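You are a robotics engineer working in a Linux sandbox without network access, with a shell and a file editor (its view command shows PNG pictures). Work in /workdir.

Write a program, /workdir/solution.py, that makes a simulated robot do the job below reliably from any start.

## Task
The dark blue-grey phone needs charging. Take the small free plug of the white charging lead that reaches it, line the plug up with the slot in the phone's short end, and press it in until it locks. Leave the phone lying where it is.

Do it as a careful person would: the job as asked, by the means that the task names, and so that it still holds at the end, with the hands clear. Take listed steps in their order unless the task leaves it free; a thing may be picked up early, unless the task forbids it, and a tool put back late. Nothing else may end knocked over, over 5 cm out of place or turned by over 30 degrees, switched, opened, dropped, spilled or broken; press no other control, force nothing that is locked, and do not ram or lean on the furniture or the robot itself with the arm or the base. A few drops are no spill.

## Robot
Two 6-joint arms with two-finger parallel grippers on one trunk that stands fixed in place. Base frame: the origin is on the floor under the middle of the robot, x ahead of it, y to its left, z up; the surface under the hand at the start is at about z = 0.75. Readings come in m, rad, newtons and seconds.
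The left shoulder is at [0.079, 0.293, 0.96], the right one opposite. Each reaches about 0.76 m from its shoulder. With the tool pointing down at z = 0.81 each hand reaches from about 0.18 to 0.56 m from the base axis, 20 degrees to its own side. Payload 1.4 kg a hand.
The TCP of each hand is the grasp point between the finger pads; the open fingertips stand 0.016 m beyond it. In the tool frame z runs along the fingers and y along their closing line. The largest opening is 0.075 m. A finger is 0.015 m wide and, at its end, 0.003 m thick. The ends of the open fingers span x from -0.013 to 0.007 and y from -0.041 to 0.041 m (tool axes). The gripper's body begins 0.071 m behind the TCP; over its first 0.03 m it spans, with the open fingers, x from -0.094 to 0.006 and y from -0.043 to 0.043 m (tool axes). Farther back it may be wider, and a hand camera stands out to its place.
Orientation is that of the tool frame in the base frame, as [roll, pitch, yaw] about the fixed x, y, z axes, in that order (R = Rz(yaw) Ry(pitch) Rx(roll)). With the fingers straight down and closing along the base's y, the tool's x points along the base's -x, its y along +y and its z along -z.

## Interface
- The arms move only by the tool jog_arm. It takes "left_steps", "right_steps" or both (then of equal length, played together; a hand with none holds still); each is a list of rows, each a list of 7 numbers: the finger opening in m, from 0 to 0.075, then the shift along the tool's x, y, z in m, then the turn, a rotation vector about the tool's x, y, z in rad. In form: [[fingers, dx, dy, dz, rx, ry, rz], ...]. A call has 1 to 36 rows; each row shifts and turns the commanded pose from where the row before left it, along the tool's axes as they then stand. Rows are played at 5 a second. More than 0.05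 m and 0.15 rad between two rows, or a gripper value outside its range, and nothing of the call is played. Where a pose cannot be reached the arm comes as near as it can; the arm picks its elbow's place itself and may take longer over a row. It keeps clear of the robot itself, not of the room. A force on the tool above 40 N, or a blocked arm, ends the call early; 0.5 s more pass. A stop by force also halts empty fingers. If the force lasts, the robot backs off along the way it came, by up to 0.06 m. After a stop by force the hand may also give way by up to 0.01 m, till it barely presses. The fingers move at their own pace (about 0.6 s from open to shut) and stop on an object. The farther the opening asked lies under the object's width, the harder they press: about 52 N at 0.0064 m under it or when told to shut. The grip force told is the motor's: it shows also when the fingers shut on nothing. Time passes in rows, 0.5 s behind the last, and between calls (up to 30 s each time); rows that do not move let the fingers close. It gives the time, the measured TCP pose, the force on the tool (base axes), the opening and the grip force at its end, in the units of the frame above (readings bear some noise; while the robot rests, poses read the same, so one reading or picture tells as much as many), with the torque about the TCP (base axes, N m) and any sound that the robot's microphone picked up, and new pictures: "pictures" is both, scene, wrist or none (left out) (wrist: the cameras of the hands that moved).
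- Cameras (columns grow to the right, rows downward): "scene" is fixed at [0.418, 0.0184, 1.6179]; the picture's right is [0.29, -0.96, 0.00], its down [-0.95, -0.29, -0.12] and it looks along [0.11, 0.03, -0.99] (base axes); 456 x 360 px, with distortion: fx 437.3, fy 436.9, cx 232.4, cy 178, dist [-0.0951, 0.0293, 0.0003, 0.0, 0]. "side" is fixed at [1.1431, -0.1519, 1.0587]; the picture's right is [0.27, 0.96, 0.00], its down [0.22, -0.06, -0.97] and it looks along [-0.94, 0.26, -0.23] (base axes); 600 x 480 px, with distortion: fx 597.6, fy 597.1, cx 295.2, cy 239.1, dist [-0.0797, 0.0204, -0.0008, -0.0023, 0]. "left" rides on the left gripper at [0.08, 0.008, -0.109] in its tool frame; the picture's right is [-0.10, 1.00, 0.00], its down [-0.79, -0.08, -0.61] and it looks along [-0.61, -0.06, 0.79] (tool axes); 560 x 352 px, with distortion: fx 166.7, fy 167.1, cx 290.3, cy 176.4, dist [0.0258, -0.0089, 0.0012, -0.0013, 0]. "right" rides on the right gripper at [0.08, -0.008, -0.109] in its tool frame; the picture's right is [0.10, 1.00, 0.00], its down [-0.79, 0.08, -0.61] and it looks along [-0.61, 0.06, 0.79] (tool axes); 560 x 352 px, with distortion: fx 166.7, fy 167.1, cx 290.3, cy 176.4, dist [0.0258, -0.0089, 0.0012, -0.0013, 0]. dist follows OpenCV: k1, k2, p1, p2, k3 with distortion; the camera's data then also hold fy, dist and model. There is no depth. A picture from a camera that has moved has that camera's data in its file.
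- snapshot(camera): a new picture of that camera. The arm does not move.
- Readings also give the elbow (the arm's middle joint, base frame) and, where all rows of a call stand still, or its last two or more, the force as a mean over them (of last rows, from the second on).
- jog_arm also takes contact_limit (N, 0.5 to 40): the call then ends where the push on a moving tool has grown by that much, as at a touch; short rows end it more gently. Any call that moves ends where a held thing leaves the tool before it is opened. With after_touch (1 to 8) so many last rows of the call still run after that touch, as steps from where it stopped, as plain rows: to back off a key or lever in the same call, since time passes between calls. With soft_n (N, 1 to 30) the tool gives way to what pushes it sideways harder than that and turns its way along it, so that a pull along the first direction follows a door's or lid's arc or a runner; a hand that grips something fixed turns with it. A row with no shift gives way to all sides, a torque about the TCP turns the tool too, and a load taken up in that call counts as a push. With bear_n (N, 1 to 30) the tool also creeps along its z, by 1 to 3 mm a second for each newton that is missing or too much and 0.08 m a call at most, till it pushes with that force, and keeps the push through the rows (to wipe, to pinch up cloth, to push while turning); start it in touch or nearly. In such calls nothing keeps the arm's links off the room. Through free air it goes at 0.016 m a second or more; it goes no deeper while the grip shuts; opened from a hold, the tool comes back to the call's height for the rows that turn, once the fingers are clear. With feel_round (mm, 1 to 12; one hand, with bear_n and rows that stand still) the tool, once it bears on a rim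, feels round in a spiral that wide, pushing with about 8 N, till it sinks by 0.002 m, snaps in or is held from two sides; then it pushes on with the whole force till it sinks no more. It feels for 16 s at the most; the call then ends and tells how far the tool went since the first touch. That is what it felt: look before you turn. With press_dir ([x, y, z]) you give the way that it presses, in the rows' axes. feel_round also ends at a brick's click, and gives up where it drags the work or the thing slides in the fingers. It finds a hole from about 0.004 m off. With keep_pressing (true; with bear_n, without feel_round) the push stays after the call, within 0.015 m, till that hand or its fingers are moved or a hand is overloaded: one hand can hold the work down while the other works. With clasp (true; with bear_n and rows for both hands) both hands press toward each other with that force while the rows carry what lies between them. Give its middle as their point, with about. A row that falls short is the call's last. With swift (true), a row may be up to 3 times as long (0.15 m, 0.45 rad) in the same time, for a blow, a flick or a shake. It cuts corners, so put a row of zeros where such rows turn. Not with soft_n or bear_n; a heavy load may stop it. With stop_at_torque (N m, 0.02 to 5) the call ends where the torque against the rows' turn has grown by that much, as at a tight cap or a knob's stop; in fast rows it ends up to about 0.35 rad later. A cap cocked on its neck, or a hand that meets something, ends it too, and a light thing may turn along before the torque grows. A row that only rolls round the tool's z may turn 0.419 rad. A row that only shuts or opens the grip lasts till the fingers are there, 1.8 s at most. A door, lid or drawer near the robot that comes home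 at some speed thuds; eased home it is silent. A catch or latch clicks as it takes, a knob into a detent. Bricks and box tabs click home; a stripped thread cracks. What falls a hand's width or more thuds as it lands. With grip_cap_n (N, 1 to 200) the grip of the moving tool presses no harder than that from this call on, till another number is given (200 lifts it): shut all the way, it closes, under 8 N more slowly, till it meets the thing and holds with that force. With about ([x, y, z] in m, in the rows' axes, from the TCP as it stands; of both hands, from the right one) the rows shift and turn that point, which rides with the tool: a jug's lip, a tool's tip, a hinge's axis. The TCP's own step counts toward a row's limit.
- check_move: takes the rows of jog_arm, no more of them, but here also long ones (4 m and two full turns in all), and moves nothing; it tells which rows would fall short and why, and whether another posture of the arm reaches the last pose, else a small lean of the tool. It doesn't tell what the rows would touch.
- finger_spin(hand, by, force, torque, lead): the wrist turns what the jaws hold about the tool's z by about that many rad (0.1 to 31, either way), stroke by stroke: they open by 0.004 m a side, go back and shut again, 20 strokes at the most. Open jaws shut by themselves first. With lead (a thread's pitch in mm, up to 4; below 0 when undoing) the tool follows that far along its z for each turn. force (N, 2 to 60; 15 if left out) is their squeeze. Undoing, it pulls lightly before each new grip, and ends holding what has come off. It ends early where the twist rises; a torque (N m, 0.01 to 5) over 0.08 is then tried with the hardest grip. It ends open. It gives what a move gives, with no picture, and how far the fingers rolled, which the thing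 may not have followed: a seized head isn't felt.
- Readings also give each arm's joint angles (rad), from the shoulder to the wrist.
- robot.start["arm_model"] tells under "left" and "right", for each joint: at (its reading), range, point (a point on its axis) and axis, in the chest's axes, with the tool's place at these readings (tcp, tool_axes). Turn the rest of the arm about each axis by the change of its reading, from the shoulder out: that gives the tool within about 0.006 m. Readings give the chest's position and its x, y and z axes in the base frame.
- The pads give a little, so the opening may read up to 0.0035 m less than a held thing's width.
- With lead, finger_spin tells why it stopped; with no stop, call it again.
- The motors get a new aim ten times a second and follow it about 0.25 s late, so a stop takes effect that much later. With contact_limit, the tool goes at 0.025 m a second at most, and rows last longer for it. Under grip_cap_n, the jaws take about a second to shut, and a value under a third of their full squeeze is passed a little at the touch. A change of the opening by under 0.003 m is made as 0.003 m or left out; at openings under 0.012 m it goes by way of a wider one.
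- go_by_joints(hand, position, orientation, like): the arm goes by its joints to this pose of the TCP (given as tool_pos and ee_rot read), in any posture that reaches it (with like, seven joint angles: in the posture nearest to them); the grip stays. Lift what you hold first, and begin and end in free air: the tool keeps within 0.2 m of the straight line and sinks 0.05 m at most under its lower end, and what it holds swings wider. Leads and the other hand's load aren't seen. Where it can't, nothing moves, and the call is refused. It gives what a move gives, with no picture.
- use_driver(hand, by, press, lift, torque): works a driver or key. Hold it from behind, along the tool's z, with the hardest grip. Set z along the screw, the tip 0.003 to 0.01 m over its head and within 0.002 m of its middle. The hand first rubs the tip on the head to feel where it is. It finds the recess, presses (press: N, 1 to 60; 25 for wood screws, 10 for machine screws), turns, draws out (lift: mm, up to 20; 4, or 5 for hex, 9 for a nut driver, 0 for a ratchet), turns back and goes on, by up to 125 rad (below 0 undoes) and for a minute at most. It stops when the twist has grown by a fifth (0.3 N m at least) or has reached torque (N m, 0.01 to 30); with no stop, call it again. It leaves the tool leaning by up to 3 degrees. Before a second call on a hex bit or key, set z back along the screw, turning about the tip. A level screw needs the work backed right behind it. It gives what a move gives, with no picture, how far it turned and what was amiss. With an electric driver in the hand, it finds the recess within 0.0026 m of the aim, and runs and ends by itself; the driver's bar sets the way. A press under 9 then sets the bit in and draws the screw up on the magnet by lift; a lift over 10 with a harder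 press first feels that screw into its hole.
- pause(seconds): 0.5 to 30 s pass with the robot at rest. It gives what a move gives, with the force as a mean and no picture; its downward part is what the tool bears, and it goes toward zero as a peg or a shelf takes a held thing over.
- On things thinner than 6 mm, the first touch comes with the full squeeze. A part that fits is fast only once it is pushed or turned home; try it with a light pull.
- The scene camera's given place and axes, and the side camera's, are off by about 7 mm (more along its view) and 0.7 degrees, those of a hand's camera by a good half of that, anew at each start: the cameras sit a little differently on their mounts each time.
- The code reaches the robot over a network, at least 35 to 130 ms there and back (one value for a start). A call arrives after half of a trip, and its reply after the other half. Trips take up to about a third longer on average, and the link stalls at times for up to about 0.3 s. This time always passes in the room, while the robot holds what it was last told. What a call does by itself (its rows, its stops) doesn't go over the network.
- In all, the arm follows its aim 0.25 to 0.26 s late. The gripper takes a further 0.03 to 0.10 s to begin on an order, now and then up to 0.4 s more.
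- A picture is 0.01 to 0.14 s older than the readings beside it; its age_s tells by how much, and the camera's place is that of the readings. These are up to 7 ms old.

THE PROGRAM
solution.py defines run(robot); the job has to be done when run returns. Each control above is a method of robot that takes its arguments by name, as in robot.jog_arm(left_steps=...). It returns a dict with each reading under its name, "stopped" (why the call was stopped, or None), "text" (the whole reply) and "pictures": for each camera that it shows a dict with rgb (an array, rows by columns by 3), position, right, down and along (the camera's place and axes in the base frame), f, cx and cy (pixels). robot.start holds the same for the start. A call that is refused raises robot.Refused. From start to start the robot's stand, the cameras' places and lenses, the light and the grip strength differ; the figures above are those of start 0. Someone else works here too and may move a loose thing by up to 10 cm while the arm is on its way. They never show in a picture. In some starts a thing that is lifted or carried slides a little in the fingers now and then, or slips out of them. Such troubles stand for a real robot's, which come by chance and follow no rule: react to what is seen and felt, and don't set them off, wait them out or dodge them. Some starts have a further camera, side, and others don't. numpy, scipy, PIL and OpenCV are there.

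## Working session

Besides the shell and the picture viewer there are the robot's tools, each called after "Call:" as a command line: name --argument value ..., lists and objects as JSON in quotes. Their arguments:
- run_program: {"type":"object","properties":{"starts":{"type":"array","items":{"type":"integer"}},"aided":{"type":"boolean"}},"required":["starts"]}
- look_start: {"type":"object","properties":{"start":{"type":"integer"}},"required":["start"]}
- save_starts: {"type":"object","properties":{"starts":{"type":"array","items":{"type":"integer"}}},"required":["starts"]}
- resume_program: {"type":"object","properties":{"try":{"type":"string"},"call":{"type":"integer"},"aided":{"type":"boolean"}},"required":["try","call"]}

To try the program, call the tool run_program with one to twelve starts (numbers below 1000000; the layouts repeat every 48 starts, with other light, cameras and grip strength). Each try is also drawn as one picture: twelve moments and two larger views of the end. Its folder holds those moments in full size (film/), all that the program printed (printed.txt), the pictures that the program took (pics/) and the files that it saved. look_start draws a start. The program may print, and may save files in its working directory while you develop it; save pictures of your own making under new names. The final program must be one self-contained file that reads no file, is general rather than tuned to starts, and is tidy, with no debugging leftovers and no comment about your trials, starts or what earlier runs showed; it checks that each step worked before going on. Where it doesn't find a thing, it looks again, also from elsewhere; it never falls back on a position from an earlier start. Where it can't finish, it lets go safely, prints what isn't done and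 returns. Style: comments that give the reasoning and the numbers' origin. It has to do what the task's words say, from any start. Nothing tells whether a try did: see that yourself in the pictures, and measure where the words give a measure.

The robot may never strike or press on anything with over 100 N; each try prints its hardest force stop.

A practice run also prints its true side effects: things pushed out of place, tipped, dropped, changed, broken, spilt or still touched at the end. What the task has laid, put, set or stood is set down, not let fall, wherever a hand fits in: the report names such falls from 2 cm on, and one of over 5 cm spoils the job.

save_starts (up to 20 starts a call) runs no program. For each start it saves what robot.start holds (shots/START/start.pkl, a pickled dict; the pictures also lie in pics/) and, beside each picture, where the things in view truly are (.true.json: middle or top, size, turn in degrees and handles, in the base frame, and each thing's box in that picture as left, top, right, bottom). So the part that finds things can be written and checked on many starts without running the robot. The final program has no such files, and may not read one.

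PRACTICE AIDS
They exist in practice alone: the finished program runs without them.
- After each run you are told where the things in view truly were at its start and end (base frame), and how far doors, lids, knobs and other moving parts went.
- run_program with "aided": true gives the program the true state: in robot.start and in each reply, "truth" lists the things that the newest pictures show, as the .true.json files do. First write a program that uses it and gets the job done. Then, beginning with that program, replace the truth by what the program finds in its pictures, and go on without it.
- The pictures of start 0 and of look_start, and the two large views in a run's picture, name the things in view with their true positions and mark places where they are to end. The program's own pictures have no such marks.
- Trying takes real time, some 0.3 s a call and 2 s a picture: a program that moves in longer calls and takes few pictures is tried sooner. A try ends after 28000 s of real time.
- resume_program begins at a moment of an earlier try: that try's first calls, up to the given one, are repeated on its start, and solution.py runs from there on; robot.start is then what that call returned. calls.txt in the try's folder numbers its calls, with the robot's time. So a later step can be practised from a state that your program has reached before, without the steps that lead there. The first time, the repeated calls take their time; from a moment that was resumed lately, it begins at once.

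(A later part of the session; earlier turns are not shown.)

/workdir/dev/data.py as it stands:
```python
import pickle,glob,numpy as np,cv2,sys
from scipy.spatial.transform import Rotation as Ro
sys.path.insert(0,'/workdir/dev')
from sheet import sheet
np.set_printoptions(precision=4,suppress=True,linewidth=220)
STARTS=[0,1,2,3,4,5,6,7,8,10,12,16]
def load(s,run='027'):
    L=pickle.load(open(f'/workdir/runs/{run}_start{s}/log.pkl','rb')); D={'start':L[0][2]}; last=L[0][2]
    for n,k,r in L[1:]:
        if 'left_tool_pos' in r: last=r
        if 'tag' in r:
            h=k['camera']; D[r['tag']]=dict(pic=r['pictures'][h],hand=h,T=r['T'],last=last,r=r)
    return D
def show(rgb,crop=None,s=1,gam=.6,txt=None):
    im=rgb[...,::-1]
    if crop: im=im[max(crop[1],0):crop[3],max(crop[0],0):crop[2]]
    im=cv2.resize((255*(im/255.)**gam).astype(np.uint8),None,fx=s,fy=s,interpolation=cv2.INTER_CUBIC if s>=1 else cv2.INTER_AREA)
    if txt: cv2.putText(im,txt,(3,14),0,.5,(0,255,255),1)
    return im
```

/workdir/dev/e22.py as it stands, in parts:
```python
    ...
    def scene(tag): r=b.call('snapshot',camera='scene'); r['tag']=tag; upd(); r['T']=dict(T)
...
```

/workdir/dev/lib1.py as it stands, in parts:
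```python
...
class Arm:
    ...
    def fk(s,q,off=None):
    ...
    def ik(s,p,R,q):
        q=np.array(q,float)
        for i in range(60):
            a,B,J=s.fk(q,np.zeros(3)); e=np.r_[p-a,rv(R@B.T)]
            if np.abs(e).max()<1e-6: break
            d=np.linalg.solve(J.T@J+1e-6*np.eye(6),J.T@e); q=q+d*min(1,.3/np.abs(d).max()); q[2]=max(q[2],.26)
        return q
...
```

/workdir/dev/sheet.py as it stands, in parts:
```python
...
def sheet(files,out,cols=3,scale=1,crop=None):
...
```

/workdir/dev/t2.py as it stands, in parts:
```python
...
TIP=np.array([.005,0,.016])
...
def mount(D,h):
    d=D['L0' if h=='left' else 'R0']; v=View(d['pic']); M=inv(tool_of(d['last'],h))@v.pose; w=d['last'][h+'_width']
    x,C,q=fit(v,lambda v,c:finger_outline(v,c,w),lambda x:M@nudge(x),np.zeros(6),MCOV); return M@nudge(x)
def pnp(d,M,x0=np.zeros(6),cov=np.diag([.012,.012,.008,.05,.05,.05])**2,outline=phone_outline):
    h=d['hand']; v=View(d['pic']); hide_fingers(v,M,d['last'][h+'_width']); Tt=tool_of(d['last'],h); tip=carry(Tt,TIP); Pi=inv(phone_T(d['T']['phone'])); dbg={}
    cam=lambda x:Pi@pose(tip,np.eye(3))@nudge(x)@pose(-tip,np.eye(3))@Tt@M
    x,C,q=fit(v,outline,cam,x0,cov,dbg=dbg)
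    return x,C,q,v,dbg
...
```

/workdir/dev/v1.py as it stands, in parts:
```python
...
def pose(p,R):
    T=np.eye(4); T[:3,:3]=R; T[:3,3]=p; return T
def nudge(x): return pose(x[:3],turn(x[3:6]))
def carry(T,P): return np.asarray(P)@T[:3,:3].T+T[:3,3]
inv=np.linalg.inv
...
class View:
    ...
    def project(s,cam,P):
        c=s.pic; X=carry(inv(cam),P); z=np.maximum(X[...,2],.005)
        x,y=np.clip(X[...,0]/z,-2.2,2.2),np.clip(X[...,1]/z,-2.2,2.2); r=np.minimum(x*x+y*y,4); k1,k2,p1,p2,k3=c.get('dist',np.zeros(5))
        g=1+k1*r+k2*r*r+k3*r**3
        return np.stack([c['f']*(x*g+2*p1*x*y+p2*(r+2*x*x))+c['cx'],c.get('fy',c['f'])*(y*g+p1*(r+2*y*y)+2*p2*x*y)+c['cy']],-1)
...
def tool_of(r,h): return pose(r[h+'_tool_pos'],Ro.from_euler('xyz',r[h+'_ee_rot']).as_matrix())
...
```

```bash
cd /workdir; cat dev/v1.py; cat dev/t2.py; cat dev/e22.py
```

```text
import sys; sys.path.insert(0,'/workdir/dev')
from data import *
def turn(v): return cv2.Rodrigues(np.asarray(v,float))[0]
def pose(p,R):
    T=np.eye(4); T[:3,:3]=R; T[:3,3]=p; return T
def nudge(x): return pose(x[:3],turn(x[3:6]))
def carry(T,P): return np.asarray(P)@T[:3,:3].T+T[:3,3]
inv=np.linalg.inv
def sample(im,u):
    u=np.asarray(u,np.float32); sh=u.shape[:-1]; u=u.reshape(-1,u.shape[-2],2)
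    return cv2.remap(im,u,None,cv2.INTER_LINEAR,borderMode=cv2.BORDER_REPLICATE).reshape(*sh,-1)
class View:
    def __init__(s,pic):
        s.pic=pic; s.rgb=pic['rgb'].astype(np.float32)+4
        s.pose=pose(pic['position'],np.array([pic['right'],pic['down'],pic['along']]).T)
        s.free=np.ones(s.rgb.shape[:2],np.float32); s.free[:3]=s.free[-3:]=0; s.free[:,:3]=s.free[:,-3:]=0
    def project(s,cam,P):
        c=s.pic; X=carry(inv(cam),P); z=np.maximum(X[...,2],.005)
        x,y=np.clip(X[...,0]/z,-2.2,2.2),np.clip(X[...,1]/z,-2.2,2.2); r=np.minimum(x*x+y*y,4); k1,k2,p1,p2,k3=c.get('dist',np.zeros(5))
        g=1+k1*r+k2*r*r+k3*r**3
        return np.stack([c['f']*(x*g+2*p1*x*y+p2*(r+2*x*x))+c['cx'],c.get('fy',c['f'])*(y*g+p1*(r+2*y*y)+2*p2*x*y)+c['cy']],-1)
def stations(P,U,step=3):
    S=[];N=[]
    for a,b,u,v in zip(P[:-1],P[1:],U[:-1],U[1:]):
        d=v-u; l=np.linalg.norm(d)
        n=int(np.clip(round(l/step),l>.8,40))
        for k in range(n): S.append(a+(b-a)*(k+.5)/n); N.append([d[1]/l,-d[0]/l])
    return np.array(S),np.array(N)
def rounded(L,W,r,rings):
    P=[]
    for inset,z in rings:
        for k,(sx,sy) in enumerate([(1,1),(-1,1),(-1,-1),(1,-1)]):
            for a in np.radians(np.linspace(0,90,6)+90*k):
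                P.append([sx*(L/2-r)+(r-inset)*np.cos(a),sy*(W/2-r)+(r-inset)*np.sin(a),z])
    return np.array(P)
PHONE=rounded(.146,.072,.0095,[(.0018,0.0003),(0,.002),(0,.0065),(.002,.0085)])
def phone_outline(view,cam,P=None):
    P=PHONE if P is None else P
    U=view.project(cam,P); h=cv2.convexHull(U.astype(np.float32),returnPoints=False)[:,0]; h=np.r_[h,h[0]]
    S,N=stations(P[h],U[h])
    return S,N,S[:,2]<.005
FING=np.array([(6,7.2,-9.9),(6,5.3,.7),(6,3.4,11.1),(6,2.8,14.2),(6,1.7,15.3),(5.4,.2,15),(1.4,0,15.2),(-3.9,0,15.2),(-6.8,0,13.1),(-11.5,0,7.6),(-18,0,.2)])/1e3
def finger_outline(view,cam,w):
    S=[];N=[]
    for sg in(1,-1):
        P=((FING+[0,w/2,0])*[1,sg,1])[::-sg]; a,b=stations(P,view.project(cam,P),2); S.append(a);N.append(b)
    S=np.vstack(S); return S,np.vstack(N),np.ones(len(S),bool)
def strength(light,blue,dark):
    return np.where(dark,light+blue,np.maximum(np.abs(light)*.7+blue*2,0))
def fit(view,outline,cam_of,x0,cov,seed=0,dbg=None):
    rng=np.random.default_rng(seed); n=len(x0); Lc=np.linalg.cholesky(cov); z=np.zeros(n)
    def lin(z):
        cam=cam_of(x0+Lc@z); S,N,dark=outline(view,cam); U=view.project(cam,S)
        J=np.stack([(view.project(cam_of(x0+Lc@(z+e*.01)),S)-U)/.01 for e in np.eye(n)],-1)
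        return U,N,dark,J
    lg=np.log(view.rgb+8); F=np.dstack([lg.mean(2),lg[...,0]-lg[...,2]]); C=np.eye(n)*1.3**2
    for blur,cnt in ((3,4000),(2.2,1500),(1.5,1000)):
        U,N,dark,J=lin(z); B=cv2.GaussianBlur(F,(0,0),blur); gy,gx=np.gradient(B,axis=(0,1)); G=np.dstack([gx,gy])*blur*2.5*view.free[...,None]
        dz=rng.multivariate_normal(np.zeros(n),C,cnt); dz[0]=0
        g=sample(G,U+np.einsum('man,kn->kma',J,dz)); d=g[...,:2]*N[:,:1]+g[...,2:]*N[:,1:]
        sc=np.tanh(strength(d[...,0],d[...,1],dark)/.35).mean(1)-.004*((z+dz)**2).sum(1)
        best=dz[np.argmax(sc)]; z=z+best
        H=np.einsum('man,mak->nk',J,J)/len(U); C=inv(np.eye(n)+H/(blur*.8)**2)
    for reach in (4,3,2,1.5,1.5):
        U,N,dark,J=lin(z); t=np.arange(-reach-1,reach+1.01,.25); T=N[:,::-1]*[1,-1]
        pr=np.mean([sample(view.rgb,U[:,None]+N[:,None]*t[:,None]+k*T[:,None]) for k in(-1,0,1)],0); pr=pr/(pr.mean(1,keepdims=True)+8)
        d=pr[:,8:]-pr[:,:-8]; t=t[4:-4]; s=strength(d.mean(2),d[...,0]-d[...,2],dark[:,None])
        top=s.max(1); wt=np.maximum(s-.7*top[:,None],0)*(np.abs(t-t[s.argmax(1)][:,None])<1.1); off=(wt@t)/(wt.sum(1)+1e-9)
        seen=sample(view.free,U)[:,0]>.9; w0=np.clip((top-.04)/.15,0,1)*seen
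        A=np.einsum('ma,man->mn',N,J); dz=np.zeros(n)
        for k in range(4):
            r=off-A@dz; w=w0*np.maximum(1-(r/(reach*(1.2-.15*k)))**2,0)**2
            H=A.T@(A*w[:,None])/.7**2+np.eye(n); dz=np.linalg.solve(H,A.T@(w*off)/.7**2-z)
        z=z+dz
    good=(w0>.25)&(np.abs(r)<.8)
    if dbg is not None: dbg.update(U=U+J@dz,N=N,r=r,good=good,seen=seen,z=z,dark=dark,top=top)
    return x0+Lc@z,Lc@inv(H)@Lc.T,good.sum()/max(seen.sum(),1)
def overlay(view,dbg,txt='',size=(400,260)):
    U=dbg['U']; h,w=view.rgb.shape[:2]; Uc=np.clip(U,0,[w,h]); lo=np.maximum(Uc.min(0)-12,0).astype(int); hi=np.minimum(Uc.max(0)+12,[w,h]).astype(int)
    s=min(size[0]/(hi[0]-lo[0]),size[1]/(hi[1]-lo[1])); im=show(view.pic['rgb'],(*lo,*hi),s,txt=txt)
    for u,g,se in zip(U,dbg['good'],dbg['seen']):
        cv2.circle(im,tuple((((u-lo+.5)*s-.5)*16).astype(int)),16,(0,255,0) if g else (0,0,255) if se else (255,0,0),-1,cv2.LINE_AA,4)
    return im
def tool_of(r,h): return pose(r[h+'_tool_pos'],Ro.from_euler('xyz',r[h+'_ee_rot']).as_matrix())
MCOV=np.diag([.004,.004,.004,.006,.006,.006])**2
def hide_fingers(view,mount,w):
    m=np.zeros(view.free.shape,np.uint8)
    for sg in(1,-1):
        P=(np.r_[[(.006,.03,-.06)],FING,[(-.04,0,-.03)]]+[0,w/2,0])*[1,sg,1]; cv2.fillPoly(m,[view.project(mount,P).round().astype(np.int32)],1)
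    m[205:]=1; view.free*=1-cv2.dilate(m,np.ones((7,7),np.uint8))
if __name__=='__main__':
    T=[];R={}
    for s in STARTS:
        D=load(s)
        for h,tags in(('left',('L0','L4','L6')),('right',('R0','R1','R4'))):
            o=[]
            for t in tags:
                d=D[t]; v=View(d['pic']); M=inv(tool_of(d['last'],h))@v.pose; dbg={}; w=d['last'][h+'_width']
                x,C,q=fit(v,lambda v,c:finger_outline(v,c,w),lambda x:M@nudge(x),np.zeros(6),MCOV,dbg=dbg)
                o.append(f"{t} {(x*1e3).round(1)} {q:.2f}")
                if t in('L0','R0'): T.append(overlay(v,dbg,f'{s}{t}',(300,150)))
            print(s,*o)
    sheet(T,'view/a.png',6)
from v1 import *
import sys
TIP=np.array([.005,0,.016])
def phone_T(t): return pose([*t['centre'][:2],.75],turn([0,0,np.radians(t['yaw']+270)]))
def mount(D,h):
    d=D['L0' if h=='left' else 'R0']; v=View(d['pic']); M=inv(tool_of(d['last'],h))@v.pose; w=d['last'][h+'_width']
    x,C,q=fit(v,lambda v,c:finger_outline(v,c,w),lambda x:M@nudge(x),np.zeros(6),MCOV); return M@nudge(x)
def pnp(d,M,x0=np.zeros(6),cov=np.diag([.012,.012,.008,.05,.05,.05])**2,outline=phone_outline):
    h=d['hand']; v=View(d['pic']); hide_fingers(v,M,d['last'][h+'_width']); Tt=tool_of(d['last'],h); tip=carry(Tt,TIP); Pi=inv(phone_T(d['T']['phone'])); dbg={}
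    cam=lambda x:Pi@pose(tip,np.eye(3))@nudge(x)@pose(-tip,np.eye(3))@Tt@M
    x,C,q=fit(v,outline,cam,x0,cov,dbg=dbg)
    return x,C,q,v,dbg
if __name__=='__main__':
    T=[]; tags=sys.argv[1].split(',')
    for s in STARTS:
        D=load(s); M={h:mount(D,h) for h in('left','right')}; o=[]
        for t in tags:
            d=D[t]; x,C,q,v,dbg=pnp(d,M[d['hand']]); T.append(overlay(v,dbg,f'{s}{t} {q:.2f}',(300,190)))
            o.append(f"{t} "+' '.join(f'{a:5.1f}' for a in np.r_[x[:3]*1e3,np.degrees(x[3:])])+f" q{q:.2f}")
        print(f'{s:2}',' | '.join(o))
    print(np.sqrt(np.diag(C))*[1e3,1e3,1e3,57,57,57])
    sheet(T,'../view/a.png',6)
def run(robot):
    b=Bot(robot); T={}
    def upd():
        for t in b.last.get('truth',[]):
            old=T.get(t['name'])
            if old and t['name'].startswith('phone') and np.linalg.norm(np.array(old['centre'])-t['centre'])>.012: print('  MOVED',len(b.log),t['name'],old['centre'],old.get('yaw'),'->',t['centre'],t.get('yaw'),t.get('tilt'))
            T[t['name']]=t
    def go(h,tip,head,lean,w=None,v=.03,pic=None,fine=True):
        R=tool(head,lean); b.move(h,tcp(tip,R),R,w,v=v,quiet=True)
        if fine: settle(b,h,np.array(tip),R,tol=(.0015,.0015,.003),rtol=.02,n=3)
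        if pic:
            r=b.call('snapshot',camera=h); r['tag']=pic; r['T']=dict(T)
        upd()
    def touch(h,tip,head,lean,pic=None):
        R=tool(head,lean); b.move(h,tcp(np.array(tip)+[0,0,-.016],R),R,v=.01,hold=1,quiet=True)
        print(h,'touch',b.arm[h].fk(b.q(h),TIP)[0]-tip)
        if pic: r=b.call('snapshot',camera=h); r['tag']=pic; r['T']=dict(T)
        upd()
    def scene(tag): r=b.call('snapshot',camera='scene'); r['tag']=tag; upd(); r['T']=dict(T)
    def plug(): t=T['phone lead plug']; return np.array([*t['centre'][:2],.75]),t['yaw']+90
    def phone(): t=T['phone']; return np.array([*t['centre'][:2],.75]),(t['yaw']+360)%360-90
    def u(a): return np.array([np.cos(a/57.3),np.sin(a/57.3),0])
    Z=np.array([0,0,1.])
    try:
        upd()
        go('right',[.33,-.30,.92],20,20,.075,fine=False); go('left',[.33,.28,.92],0,20,.075,fine=False); scene('S0')
        p,a=plug(); go('left',p+.08*Z,a,43,pic='L0')
        p,a=plug(); go('left',p+.03*Z,a,43,.04,pic='L1')
        p,a=plug(); go('left',p+.015*Z,a,43); touch('left',p,a,43,'L2')
        b.play('left',[b.cmd['left']]*5,w=0.); tp(b.last)
        go('left',p+.04*Z,a,43,v=.01,pic='L3',fine=False)
        c,ph=phone(); s=c+[-.08,-.05,0]
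        go('left',s+.04*Z,15,43,v=.015,fine=False); b.rep('left'); tp(b.last)
        touch('left',s+.005*Z,15,43); b.play('left',[b.cmd['left']]*4,w=.035); go('left',s+.08*Z,15,43,fine=False); tp(b.last)
        go('left',[.40,.24,.90],-30,35,.075,fine=False); scene('S1')
        p,a=plug(); go('right',p+.08*Z,a,45,pic='R0')
        p,a=plug(); go('right',p+.03*Z,a,45,.04,pic='R1')
        p,a=plug(); p=p-.004*u(a); go('right',p+.015*Z,a,45); touch('right',p,a,45,'R2')
        b.play('right',[b.cmd['right']]*5,w=0.); tp(b.last)
        go('right',p+.04*Z,a,45,v=.01,pic='R3',fine=False)
        c,ph=phone(); m=c-.073*u(ph)
        go('right',m-.04*u(ph)+.04*Z,ph-10,45,v=.015,fine=False); b.rep('right'); tp(b.last)
        c,ph=phone(); m=c-.073*u(ph)
        go('right',m-.02*u(ph)+.08*Z,ph-10,45,v=.015,pic='R4')
        go('right',m-.025*u(ph)+.03*Z,ph-10,45,v=.015,pic='R5')
        go('right',m-.03*u(ph)+.012*Z,ph-10,45,v=.015); touch('right',m-.03*u(ph),ph-10,45,'R6'); tp(b.last)
        c,ph=phone(); g=c+.05*u(ph)
        go('left',g+.08*Z,ph-180,45,pic='L4')
        go('left',g+.035*Z,ph-180,45,pic='L5')
        go('left',g+.018*Z,ph-180,45,pic='L6'); scene('S2'); tp(b.last)
    finally: b.save()
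```

```bash
cd /workdir; cat dev/e18.py; echo ------; cat dev/e19.py; echo -----; cat dev/e17.py; echo ----; cat dev/sheet.py; cat dev/reach2.py | head -50
```

```text
def run(robot):
    ph=np.array([.53,.013,.754])
    R=tool(90,40); g=np.array([ph[0],ph[1]-.073-.035,.755]); RL=tool(15,35)
    b=Bot(robot,{'right':(tcp(g,R),R),'left':(tcp([.45,.22,.88],RL),RL)})
    try:
        RL=tool(-85,42); h=np.array([ph[0],ph[1]-.015,.759])
        b.move('left',tcp(h+[0,0,.05],RL),RL,.04)
        b.move('left',tcp(h+[0,0,-.012],RL),RL,v=.01)
        ql=b.q('left')
        b.jmove('left',b.ff('left',ql,np.array([0,0,-16.])),8,2)
        R0=tool(89,38); A=b.arm['right']
        off=TIP+R0.T@[.0017,.0101,-.0025]
        def go(F,yaw,pit,n=2,hold=1,at=None):
            p=A.fk(b.q('right'),off)[0] if at is None else at
            R=tool(89+y0+yaw,38+pit); qh=A.ik(p-R@off,R,b.q('right'))
            r=both(b,b.ff('left',ql,np.array([0,-.3*F[1],-16.])),b.ff('right',qh,np.array(F,float),off),n,hold)
            print('  ',F,yaw,pit,((A.fk(b.q('right'),off)[0]-mouth)*1e3).round(1),rel(r))
        for dx,yaw in [(2,-10),(1,-10),(3,-10),(2,-7)]:
            mouth,y0=mouth_of(b.last)
            print('TRIAL',dx,yaw)
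            R=tool(89+y0+yaw,37)
            settle(b,'right',mouth+[dx/1e3,-.005,0],R,off,tol=(.0007,.002,.002),n=8)
            at=A.fk(b.q('right'),off)[0]; at[0]=mouth[0]+dx/1e3
            go((0,0,-3),yaw,-1,at=at); at[1]=mouth[1]+.002
            go((0,3,-3),yaw,-1,at=at); go((0,7,-3),yaw,-1)
            for pit in (0,1,2,3,4,5,2): go((0,7,-3),yaw,pit)
            for fx in (-2,-4,-5): go((fx,5,0),yaw,1)
            for s in (.5,0): go((-3,7,0),yaw*s,1,3)
            go((0,10,0),0,0)
            go((0,3,0),0,0); go((0,-3,0),0,0,at=mouth+[0,-.003,0])
            for F in (5,8,11):
                if A.fk(b.q('right'),off)[0][1]<mouth[1]-.008: break
                go((0,-F,0),0,0,at=mouth+[0,-.003,0])
            go((0,0,0),0,0,at=mouth+[0,-.008,0.001])
    finally: b.save()
------
def run(robot):
    ph=np.array([.53,.013,.754])
    R=tool(90,40); g=np.array([ph[0],ph[1]-.073-.035,.755]); RL=tool(15,35)
    b=Bot(robot,{'right':(tcp(g,R),R),'left':(tcp([.45,.22,.88],RL),RL)})
    try:
        RL=tool(-85,42); h=np.array([ph[0],ph[1]-.015,.759])
        b.move('left',tcp(h+[0,0,.05],RL),RL,.04)
        b.move('left',tcp(h+[0,0,-.012],RL),RL,v=.01)
        ql=b.q('left')
        b.jmove('left',b.ff('left',ql,np.array([0,0,-16.])),8,2)
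        R0=tool(89,38); A=b.arm['right']
        off=TIP+R0.T@[.0017,.0101,-.0025]
        def go(F,yaw,pit,n=2,hold=1,at=None,share=.3):
            p=A.fk(b.q('right'),off)[0] if at is None else at
            R=tool(89+y0+yaw,38+pit); qh=A.ik(p-R@off,R,b.q('right'))
            r=both(b,b.ff('left',ql,np.array([0,-share*F[1],-16.])),b.ff('right',qh,np.array(F,float),off),n,hold)
            print('  ',F,yaw,pit,((A.fk(b.q('right'),off)[0]-mouth)*1e3).round(1),rel(r))
            return r
        for k,(dx,yaw) in enumerate([(5,-10),(3.5,-10),(2.5,-10)]):
            mouth,y0=mouth_of(b.last)
            print('TRIAL',dx,yaw)
            R=tool(89+y0+yaw,37)
            settle(b,'right',mouth+[dx/1e3,-.004,0],R,off,tol=(.0007,.002,.002),n=8)
            settle(b,'right',mouth+[dx/1e3,.001,-.0005],R,off,tol=(.0007,.001,.002),n=6)
            go((0,3,-3),yaw,-1); go((0,7,-3),yaw,-1)
            for pit in (1,3,5,2): go((0,7,-3),yaw,pit)
            for fx in (-2,-3,-4,-5): go((fx,4,0),yaw,1)
            for s in (.5,0): go((-3,7,0),yaw*s,1,3)
            go((0,10,0),0,0)
            if k==2: break
            go((0,3,0),0,0); go((0,-3,0),0,0,at=mouth+[0,-.003,0])
            for F in (5,8,11):
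                if A.fk(b.q('right'),off)[0][1]<mouth[1]-.008: break
                go((0,-F,0),0,0,at=mouth+[0,-.003,0])
            go((0,0,0),0,0,at=mouth+[0,-.008,0.001])
        go((0,12,0),0,0); go((0,4,0),0,0); go((0,0,0),0,0)
        b.jmove('left',ql,6); b.move('left',tcp(h+[0,0,.025],RL),RL); h[1]+=.058; b.move('left',tcp(h+[0,0,.025],RL),RL,.03)
        b.move('left',tcp(h+[0,0,-.012],RL),RL,v=.01); ql=b.q('left')
        for F in (0,4,8,12,14,16,18,20,22,24,26,28):
            if go((0,F,0),0,0,share=.55)['stopped']: break
            b.rep('right')
    finally: b.save()
-----
def run(robot):
    b=Bot(robot,CMD); b.w=WID
    try:
        R0=tool(89,38); A=b.arm['right']
        off=TIP+R0.T@[.0017,.0101,-.0025]
        mouth=np.array([.53,-.060,.7542])
        ql=b.q('left'); q=b.q('right'); p0,Rm,_=A.fk(q,off)
        def go(F,pit=0,yaw=0,fx=0,fz=0,n=2):
            p=A.fk(b.q('right'),off)[0]; R=rot([0,0,yaw/57.3])@rot([pit/57.3,0,0])@Rm
            qh=A.ik(p-R@off,R,q)
            r=both(b,b.ff('left',ql,np.array([0,-.6*F,-16.])),b.ff('right',qh,np.array([fx,F,fz]),off),n,3)
            print('   ',F,pit,yaw,fx,fz,((A.fk(b.q('right'),off)[0]-mouth)*1e3).round(1),r['right_wrist_force'],end=''); tp(r)
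            return r
        go(16,-2,1); go(8,-2,1); go(0,-2,1); go(0,-2,1)
        p,R,_=A.fk(b.q('right'),off)
        tp(b.play('right',[b.cmd['right']]*3,w=.018))
        settle(b,'right',p+[0,-.006,0],R,off,tol=(.0007,.001,.001),n=8)
        tp(b.play('right',[b.cmd['right']]*5,w=0)); b.call('snapshot',camera='right'); b.call('snapshot',camera='side')
        q=b.q('right'); p0,Rm,_=A.fk(q,off)
        for F in (3,6,8,10,12,14,16,18,20):
            if go(F)['stopped']: break
        b.call('snapshot',camera='right'); b.call('snapshot',camera='side')
    finally: b.save()
----
import sys,cv2,numpy as np,glob
def sheet(files,out,cols=3,scale=1,crop=None):
    T=[]
    for f in files:
        im=cv2.imread(f) if isinstance(f,str) else f
        if crop: im=im[crop[1]:crop[3],crop[0]:crop[2]]
        im=cv2.resize(im,None,fx=scale,fy=scale,interpolation=cv2.INTER_CUBIC if scale>1 else cv2.INTER_AREA)
        if isinstance(f,str): cv2.putText(im,f.split('/')[-1][:-4],(3,15),0,.5,(0,255,255),1)
        T.append(im)
    h=max(t.shape[0] for t in T); w=max(t.shape[1] for t in T)
    T=[cv2.copyMakeBorder(t,0,h-t.shape[0],0,w-t.shape[1],0) for t in T]
    while len(T)%cols: T.append(T[0]*0)
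    cv2.imwrite(out,np.vstack([np.hstack(T[i:i+cols]) for i in range(0,len(T),cols)]))
if __name__=='__main__':
    import argparse
    a=argparse.ArgumentParser(); a.add_argument('f',nargs='+'); a.add_argument('-c',type=int,default=3); a.add_argument('-s',type=float,default=1); a.add_argument('-x',type=int,nargs=4); a.add_argument('-o',default='/workdir/view/a.png')
    a=a.parse_args(); sheet(a.f,a.o,a.c,a.s,a.x)
exec(open('dev/reach.py').read().split("if __name__")[0])
def margin(h,tip,head,lean):
    a=A[h]; u=np.r_[tip[:2]-a.pt[0][:2],0]; u/=np.linalg.norm(u); R=tool(head,lean); q=np.array([0,.9,1.4,.6,1.3,0]); best=None
    for s in np.arange(-.12,.2,.001):
        p=tcp(tip+s*u,R); q=a.ik(p,R,q); pp,RR=a.fk(q)
        if np.linalg.norm(pp-p)>3e-4 or np.linalg.norm(rv(RR@R.T))>.003: break
        best=(s,q[2])
    return f"{best[0]*1e3:4.0f}" if best else ' <<<'
P=[(0.58,0.063),(0.53,-0.037),(0.58,0.013),(0.48,0.013),(0.53,0.013)]
for name,h,d,head,leans in [('Lgrip','left',(0,.03,0),-90,(40,45)),('Lgrip','left',(0,.05,0),-90,(40,45,48)),('Lgrip','left',(0,.05,0),-85,(45,)),('Rins','right',(0,-.09,0),90,(40,45,48)),('Rins','right',(0,-.09,0),87,(45,)),('Rins','right',(0,-.09,0),80,(40,45,))]:
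    for lean in leans: print(name,d,head,lean,*[margin(h,np.r_[p,.75]+d,head,lean) for p in P],sep=' | ')
a=A['right']
for q3 in (.1,.2,.25,.3,.4,.5,.6,.8):
    q=np.array([0,1.2,q3,.6,1.3,0]); R=np.eye(3);t=np.zeros(3);Pp=[]
    for ax,p,d in zip(a.ax,a.pt,q-a.at):
        Pp.append(R@p+t); Q=rot(ax*d); t=t+R@(p-Q@p); R=R@Q
    print(q3,np.linalg.norm(Pp[3]-Pp[1]))
```

View /workdir/start0/pics/000_scene.png

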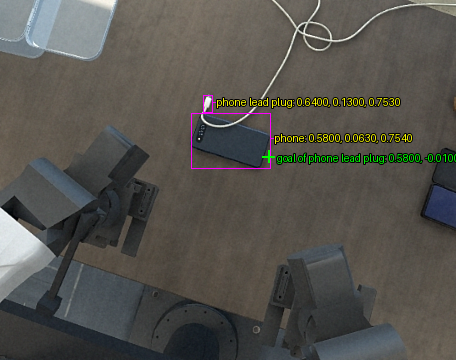

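```bash
cd /workdir/dev; sed -i 's/^PHONE=rounded.*/PHONE=rounded(.1466,.072,.0105,[(.0006,0.0002),(0,.0014),(0,.0065),(.002,.0085)])/' v1.py
cat > t4.py <<'E'
from t2 import *
from lib1 import Arm
import os
if not os.path.exists('pnp.pkl'):
    O={}
    for s in STARTS:
        D=load(s); M={h:mount(D,h) for h in('left','right')}
        for t in 'L0 L1 L2 L4 L5 L6 R0 R1 R4 R5'.split():
            d=D[t]; h=d['hand']; x,C,q,v,dbg=pnp(d,M[h]); A=Arm(D['start'],h); T=tool_of(d['last'],h)
            qq=A.ik(T[:3,3],T[:3,:3],np.array(d['last'][h+'_joint angles'])[A.k])
            O[s,t]=(x,C,q,A.fk(qq,TIP)[2],qq,M[h])
    pickle.dump(O,open('pnp.pkl','wb'))
O=pickle.load(open('pnp.pkl','rb'))
f=lambda x:' '.join(f'{a:5.1f}' for a in np.r_[x[:3]*1e3,np.degrees(x[3:])])
for grp in (('R0','R1','R4','R5'),('L0','L1','L2','L4','L5')):
  for s in STARTS:
    H=np.eye(6)/.05**2; g=np.zeros(6)
    for t in grp:
        x,C,q,J,qq,_=O[s,t]; W=inv(C+np.diag([.0005]*3+[.003]*3)**2); H+=J.T@W@J; g+=J.T@W@x
    dq=np.linalg.solve(H,g)
    print(f'{s:2}',np.degrees(dq).round(1),'| raw',f(O[s,grp[-2]][0]-O[s,grp[0]][0]),'| res',' | '.join(f(O[s,t][0]-O[s,t][3]@dq) for t in (grp[0],grp[-2])))
E
python3 t4.py
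```

```text
 0 [ 0.5 -1.1  2.2 -2.3  0.7 -2.9] | raw   4.7   1.6  -1.1   0.6  -0.6  -0.6 | res   0.6  -0.3   0.1   0.4  -0.5   0.5 |   0.1  -3.3   0.8  -0.0   0.1  -0.3
 1 [-0.6 -1.6  3.  -2.5  0.3  6.1] | raw  -2.1  -0.8  -1.4  -3.5   3.4  -1.2 | res   2.0  -1.3  -0.4   0.3  -0.4   1.1 |   0.2  -0.3  -0.9   0.4   0.9  -0.2
 2 [ 0.5 -2.3  3.8 -3.7  1.1  0.8] | raw   2.0  -2.0  -4.4  -0.7   0.7  -0.6 | res   1.0   1.3   1.2  -0.1  -0.8   0.1 |  -2.5  -3.9  -1.0   0.6  -0.2  -0.9
 3 [ 0.5 -0.4  1.2 -1.5  1.1 -3.5] | raw   4.0   3.2  -3.2   1.1  -0.7  -0.3 | res  -0.7  -1.3   1.7  -0.0   0.2   0.4 |   1.0  -1.7   1.1  -0.1   0.7  -0.2
 4 [-0.4 -1.5  3.  -3.  -1.1  0.6] | raw   1.4  -1.8  -0.4  -0.5   0.7  -1.3 | res   0.8  -0.1   0.7   0.2  -0.3   0.5 |  -0.3  -3.4  -0.3   0.1   0.6  -0.4
 5 [ 0.6 -1.1  2.1 -1.9  1.5 -1.9] | raw   5.3   1.7  -4.7   0.4  -0.0  -0.0 | res  -0.9  -0.2   1.8  -0.0  -0.0   0.0 |   0.6  -2.6  -0.7   0.1   0.5  -0.4
 6 [ 0.8 -4.2  6.9 -7.8  0.5 -0.3] | raw   6.3  -1.6  -8.2  -1.4   0.8  -0.5 | res   1.2   1.1   3.7   0.2  -0.3   0.6 |  -1.3  -5.4  -0.2   0.4   1.0  -0.1
 7 [ 0.3 -1.2  2.2 -1.9  0.5 -2.7] | raw   3.1   1.7  -1.8   1.0  -0.6  -0.8 | res   0.6  -0.2   0.3   0.0  -0.1   0.3 |  -0.4  -2.3  -0.4   0.2   0.2  -0.7
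 8 [  0.9  -4.5   7.7 -10.   -0.7   1.5] | raw   5.9  -7.3  -5.1  -3.2  -0.3  -1.9 | res  -1.9   2.0   4.5  -0.2  -0.0   0.3 |  -2.4  -8.6   3.2  -0.4   0.6  -1.4
10 [-1.2  1.  -0.9  2.8 -0.6  0.5] | raw  -1.5   2.8   2.5   0.6   1.3  -0.4 | res  -0.2  -0.9  -0.4  -0.1   0.1   0.1 |   2.1   2.6  -0.8  -0.2   0.9  -0.2
12 [-0.3  1.8 -2.2  4.   1.4 -0.6] | raw  -2.7   5.7   1.4   0.5   1.1  -0.4 | res   0.1  -2.0  -0.9  -0.0   0.3   0.5 |   2.4   3.1   0.2  -0.4   1.0  -0.4
16 [-1.6  2.6 -3.8  6.6 -0.9 -5.3] | raw  -1.6   9.8   8.8   4.7  -0.4  -0.2 | res   0.1  -1.7  -4.1   0.2  -0.3   0.2 |   3.7   5.9  -2.7  -0.0   0.9   0.4
 0 [ 0.  -0.6  0.9  0.   1.1 -1.3] | raw   5.6  -9.6  -7.4   0.1  -0.9   0.8 | res  -3.7   6.7   2.9  -1.2   0.2  -0.6 |   0.2  -1.0  -3.1  -0.5   0.1   0.6
 1 [ 0.1 -0.7  1.6 -1.3  0.1 -5.4] | raw   9.3  -2.4  -1.9  -4.0  -2.3   0.1 | res  -3.3  -0.1   0.8  -0.0  -0.8   0.5 |   1.2   2.3  -0.5  -0.4   0.7   0.5
 2 [ 0.4 -1.5  2.7 -1.7  1.6 -1. ] | raw   1.9  -9.4  -4.3   1.3  -1.7   1.0 | res   1.0   7.1  -0.5  -2.1   0.9  -1.7 |  -0.8  -0.3  -1.5  -0.6  -0.2  -0.0
 3 [ 0.  -0.6  0.8  0.2  1.5  0.4] | raw   5.4  -5.9  -5.9   1.4   0.6   1.1 | res  -3.6   6.2   2.0  -1.2   0.3  -0.7 |   2.1   1.2  -1.4  -0.3   0.5   0.8
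 4 [-1.1  1.1 -1.8  3.1 -0.8  0.8] | raw   0.1   0.5   5.4   0.6   0.6   0.9 | res  -0.1  -0.2  -2.1  -0.8   0.6  -0.3 |   2.1   0.8  -1.5  -0.2   0.5   0.3
 5 [ 0.8 -2.4  4.3 -3.4  2.6  3.7] | raw  -2.5   4.0  -6.1   3.7   1.8  -0.0 | res   2.2   1.0  -1.7  -1.0   0.0  -0.9 |  -2.3   3.3  -1.0  -0.7  -0.8   0.5
 6 [-0.5 -0.7  1.4 -0.4 -0.6 -2.1] | raw   2.4  -0.9   3.0  -1.0  -1.8   1.1 | res   0.7  -0.2  -2.0  -0.9   0.5  -0.3 |   1.4   1.5  -0.5  -0.3   0.2   0.6
 7 [-0.4  4.7 -8.6 10.4  1.8  0.1] | raw -24.8   5.1 -11.8  -0.0   4.3  -0.1 | res   2.2  -0.6   1.3  -1.2  -1.2  -1.5 | -12.1   4.3 -17.3  -0.8   2.6  -0.7
 8 [-0.8 -0.9  1.6 -0.5 -0.9 -1. ] | raw   1.2   1.8   3.5  -0.2   0.0   0.9 | res   1.3  -2.9  -2.9  -0.9   0.3   0.1 |   1.7   1.3  -1.5  -0.2   1.1   0.7
10 [ 0.3 -2.3  4.1 -3.   0.8 -2.1] | raw   6.4  -8.7  -7.7  -0.3  -2.6   1.0 | res  -1.2   6.3   2.4  -1.3   0.6  -1.0 |  -1.4   0.9  -2.6  -0.6  -0.5   0.3
12 [ 0.6 -1.   1.9 -1.2  2.1 -6.8] | raw   8.2 -15.1  -9.4  -2.6  -5.1   0.4 | res  -0.5   5.0   1.7  -1.4   0.8  -0.9 |  -0.3  -3.3  -3.3   0.1   0.5   0.2
16 [-0.1  1.3 -2.1  3.   1.6 -1.3] | raw  -0.0  -1.5   1.2  -1.1  -0.1   0.6 | res   1.4  -0.0  -3.5  -0.7   0.1  -0.2 |   0.3   0.7  -1.1  -1.0   0.7   0.7
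```

```bash
cd /workdir/dev; cat > t5.py <<'E'
from v1 import *
import json
def top(view,cam,c,size,z,res=.001):
    xs=c[0]+(np.arange(size[1])[::-1]-size[1]/2+.5)*res; ys=c[1]+(np.arange(size[0])[::-1]-size[0]/2+.5)*res
    P=np.stack([*np.meshgrid(xs,ys,indexing='ij'),np.full((len(xs),len(ys)),z)],-1)
    return cv2.remap(view.pic['rgb'],view.project(cam,P).astype(np.float32),None,cv2.INTER_CUBIC)
T=[]
for s in range(0,48,2):
    st=pickle.load(open(f'../shots/{s}/start.pkl','rb')); v=View(st['pictures']['scene'])
    tj=json.load(open(glob.glob(f'../shots/{s}/pics/*scene.true.json')[0])); tj=tj if isinstance(tj,list) else tj['things']
    c=[t for t in tj if t['name']=='phone'][0]['centre']
    T.append(show(top(v,v.pose,np.array(c)+[.02,.01,0],(250,200),.755,.0008),txt=str(s),gam=.7))
sheet(T,'../view/a.png',6)
E
python3 t5.py
```

```text
(no output)
```

View /workdir/view/a.png

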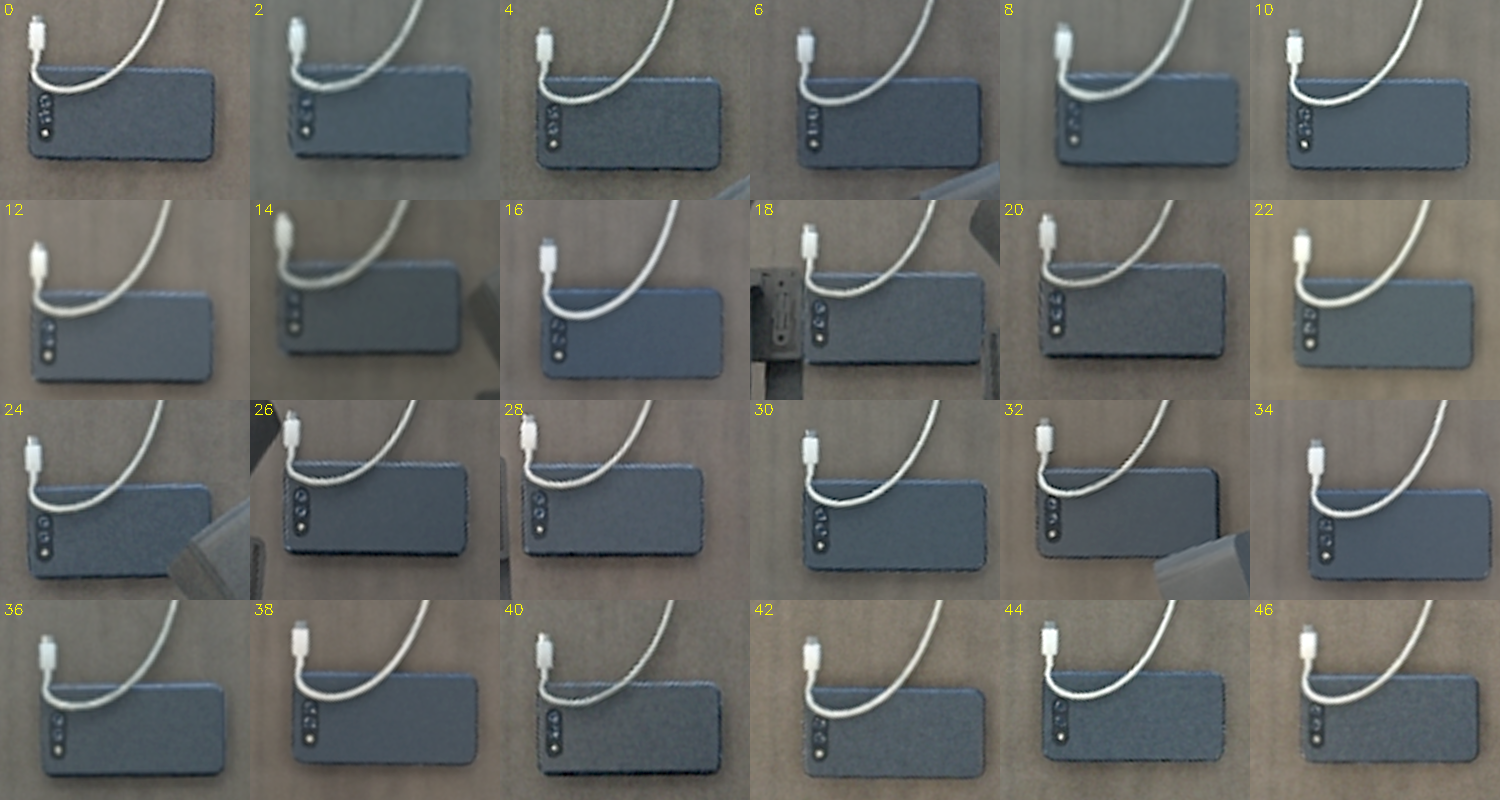

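```bash
cd /workdir/dev; cat > t6.py <<'E'
from t2 import *
O=pickle.load(open('pnp.pkl','rb')); T=[]
for s in (0,1,2,3,5,6,8,16):
    D=load(s)
    for t in 'L0 L1 L2 R0 R1 R2'.split():
        d=D[t]; h=d['hand']; x,C,q,J,qq,M=O[s,t if t!='R2' else 'R1']; v=View(d['pic']); Tt=tool_of(d['last'],h); tip=carry(Tt,TIP)
        cam=pose(tip,np.eye(3))@nudge(x)@pose(-tip,np.eye(3))@Tt@M
        u=v.project(cam,np.array(d['T']['phone lead plug']['centre'])).round().astype(int)
        T.append(show(d['pic']['rgb'],(u[0]-30,u[1]-24,u[0]+30,u[1]+16),4,txt=f'{s}{t}',gam=.8))
sheet(T,'../view/a.png',6)
E
python3 t6.py
```

```text
(no output)
```

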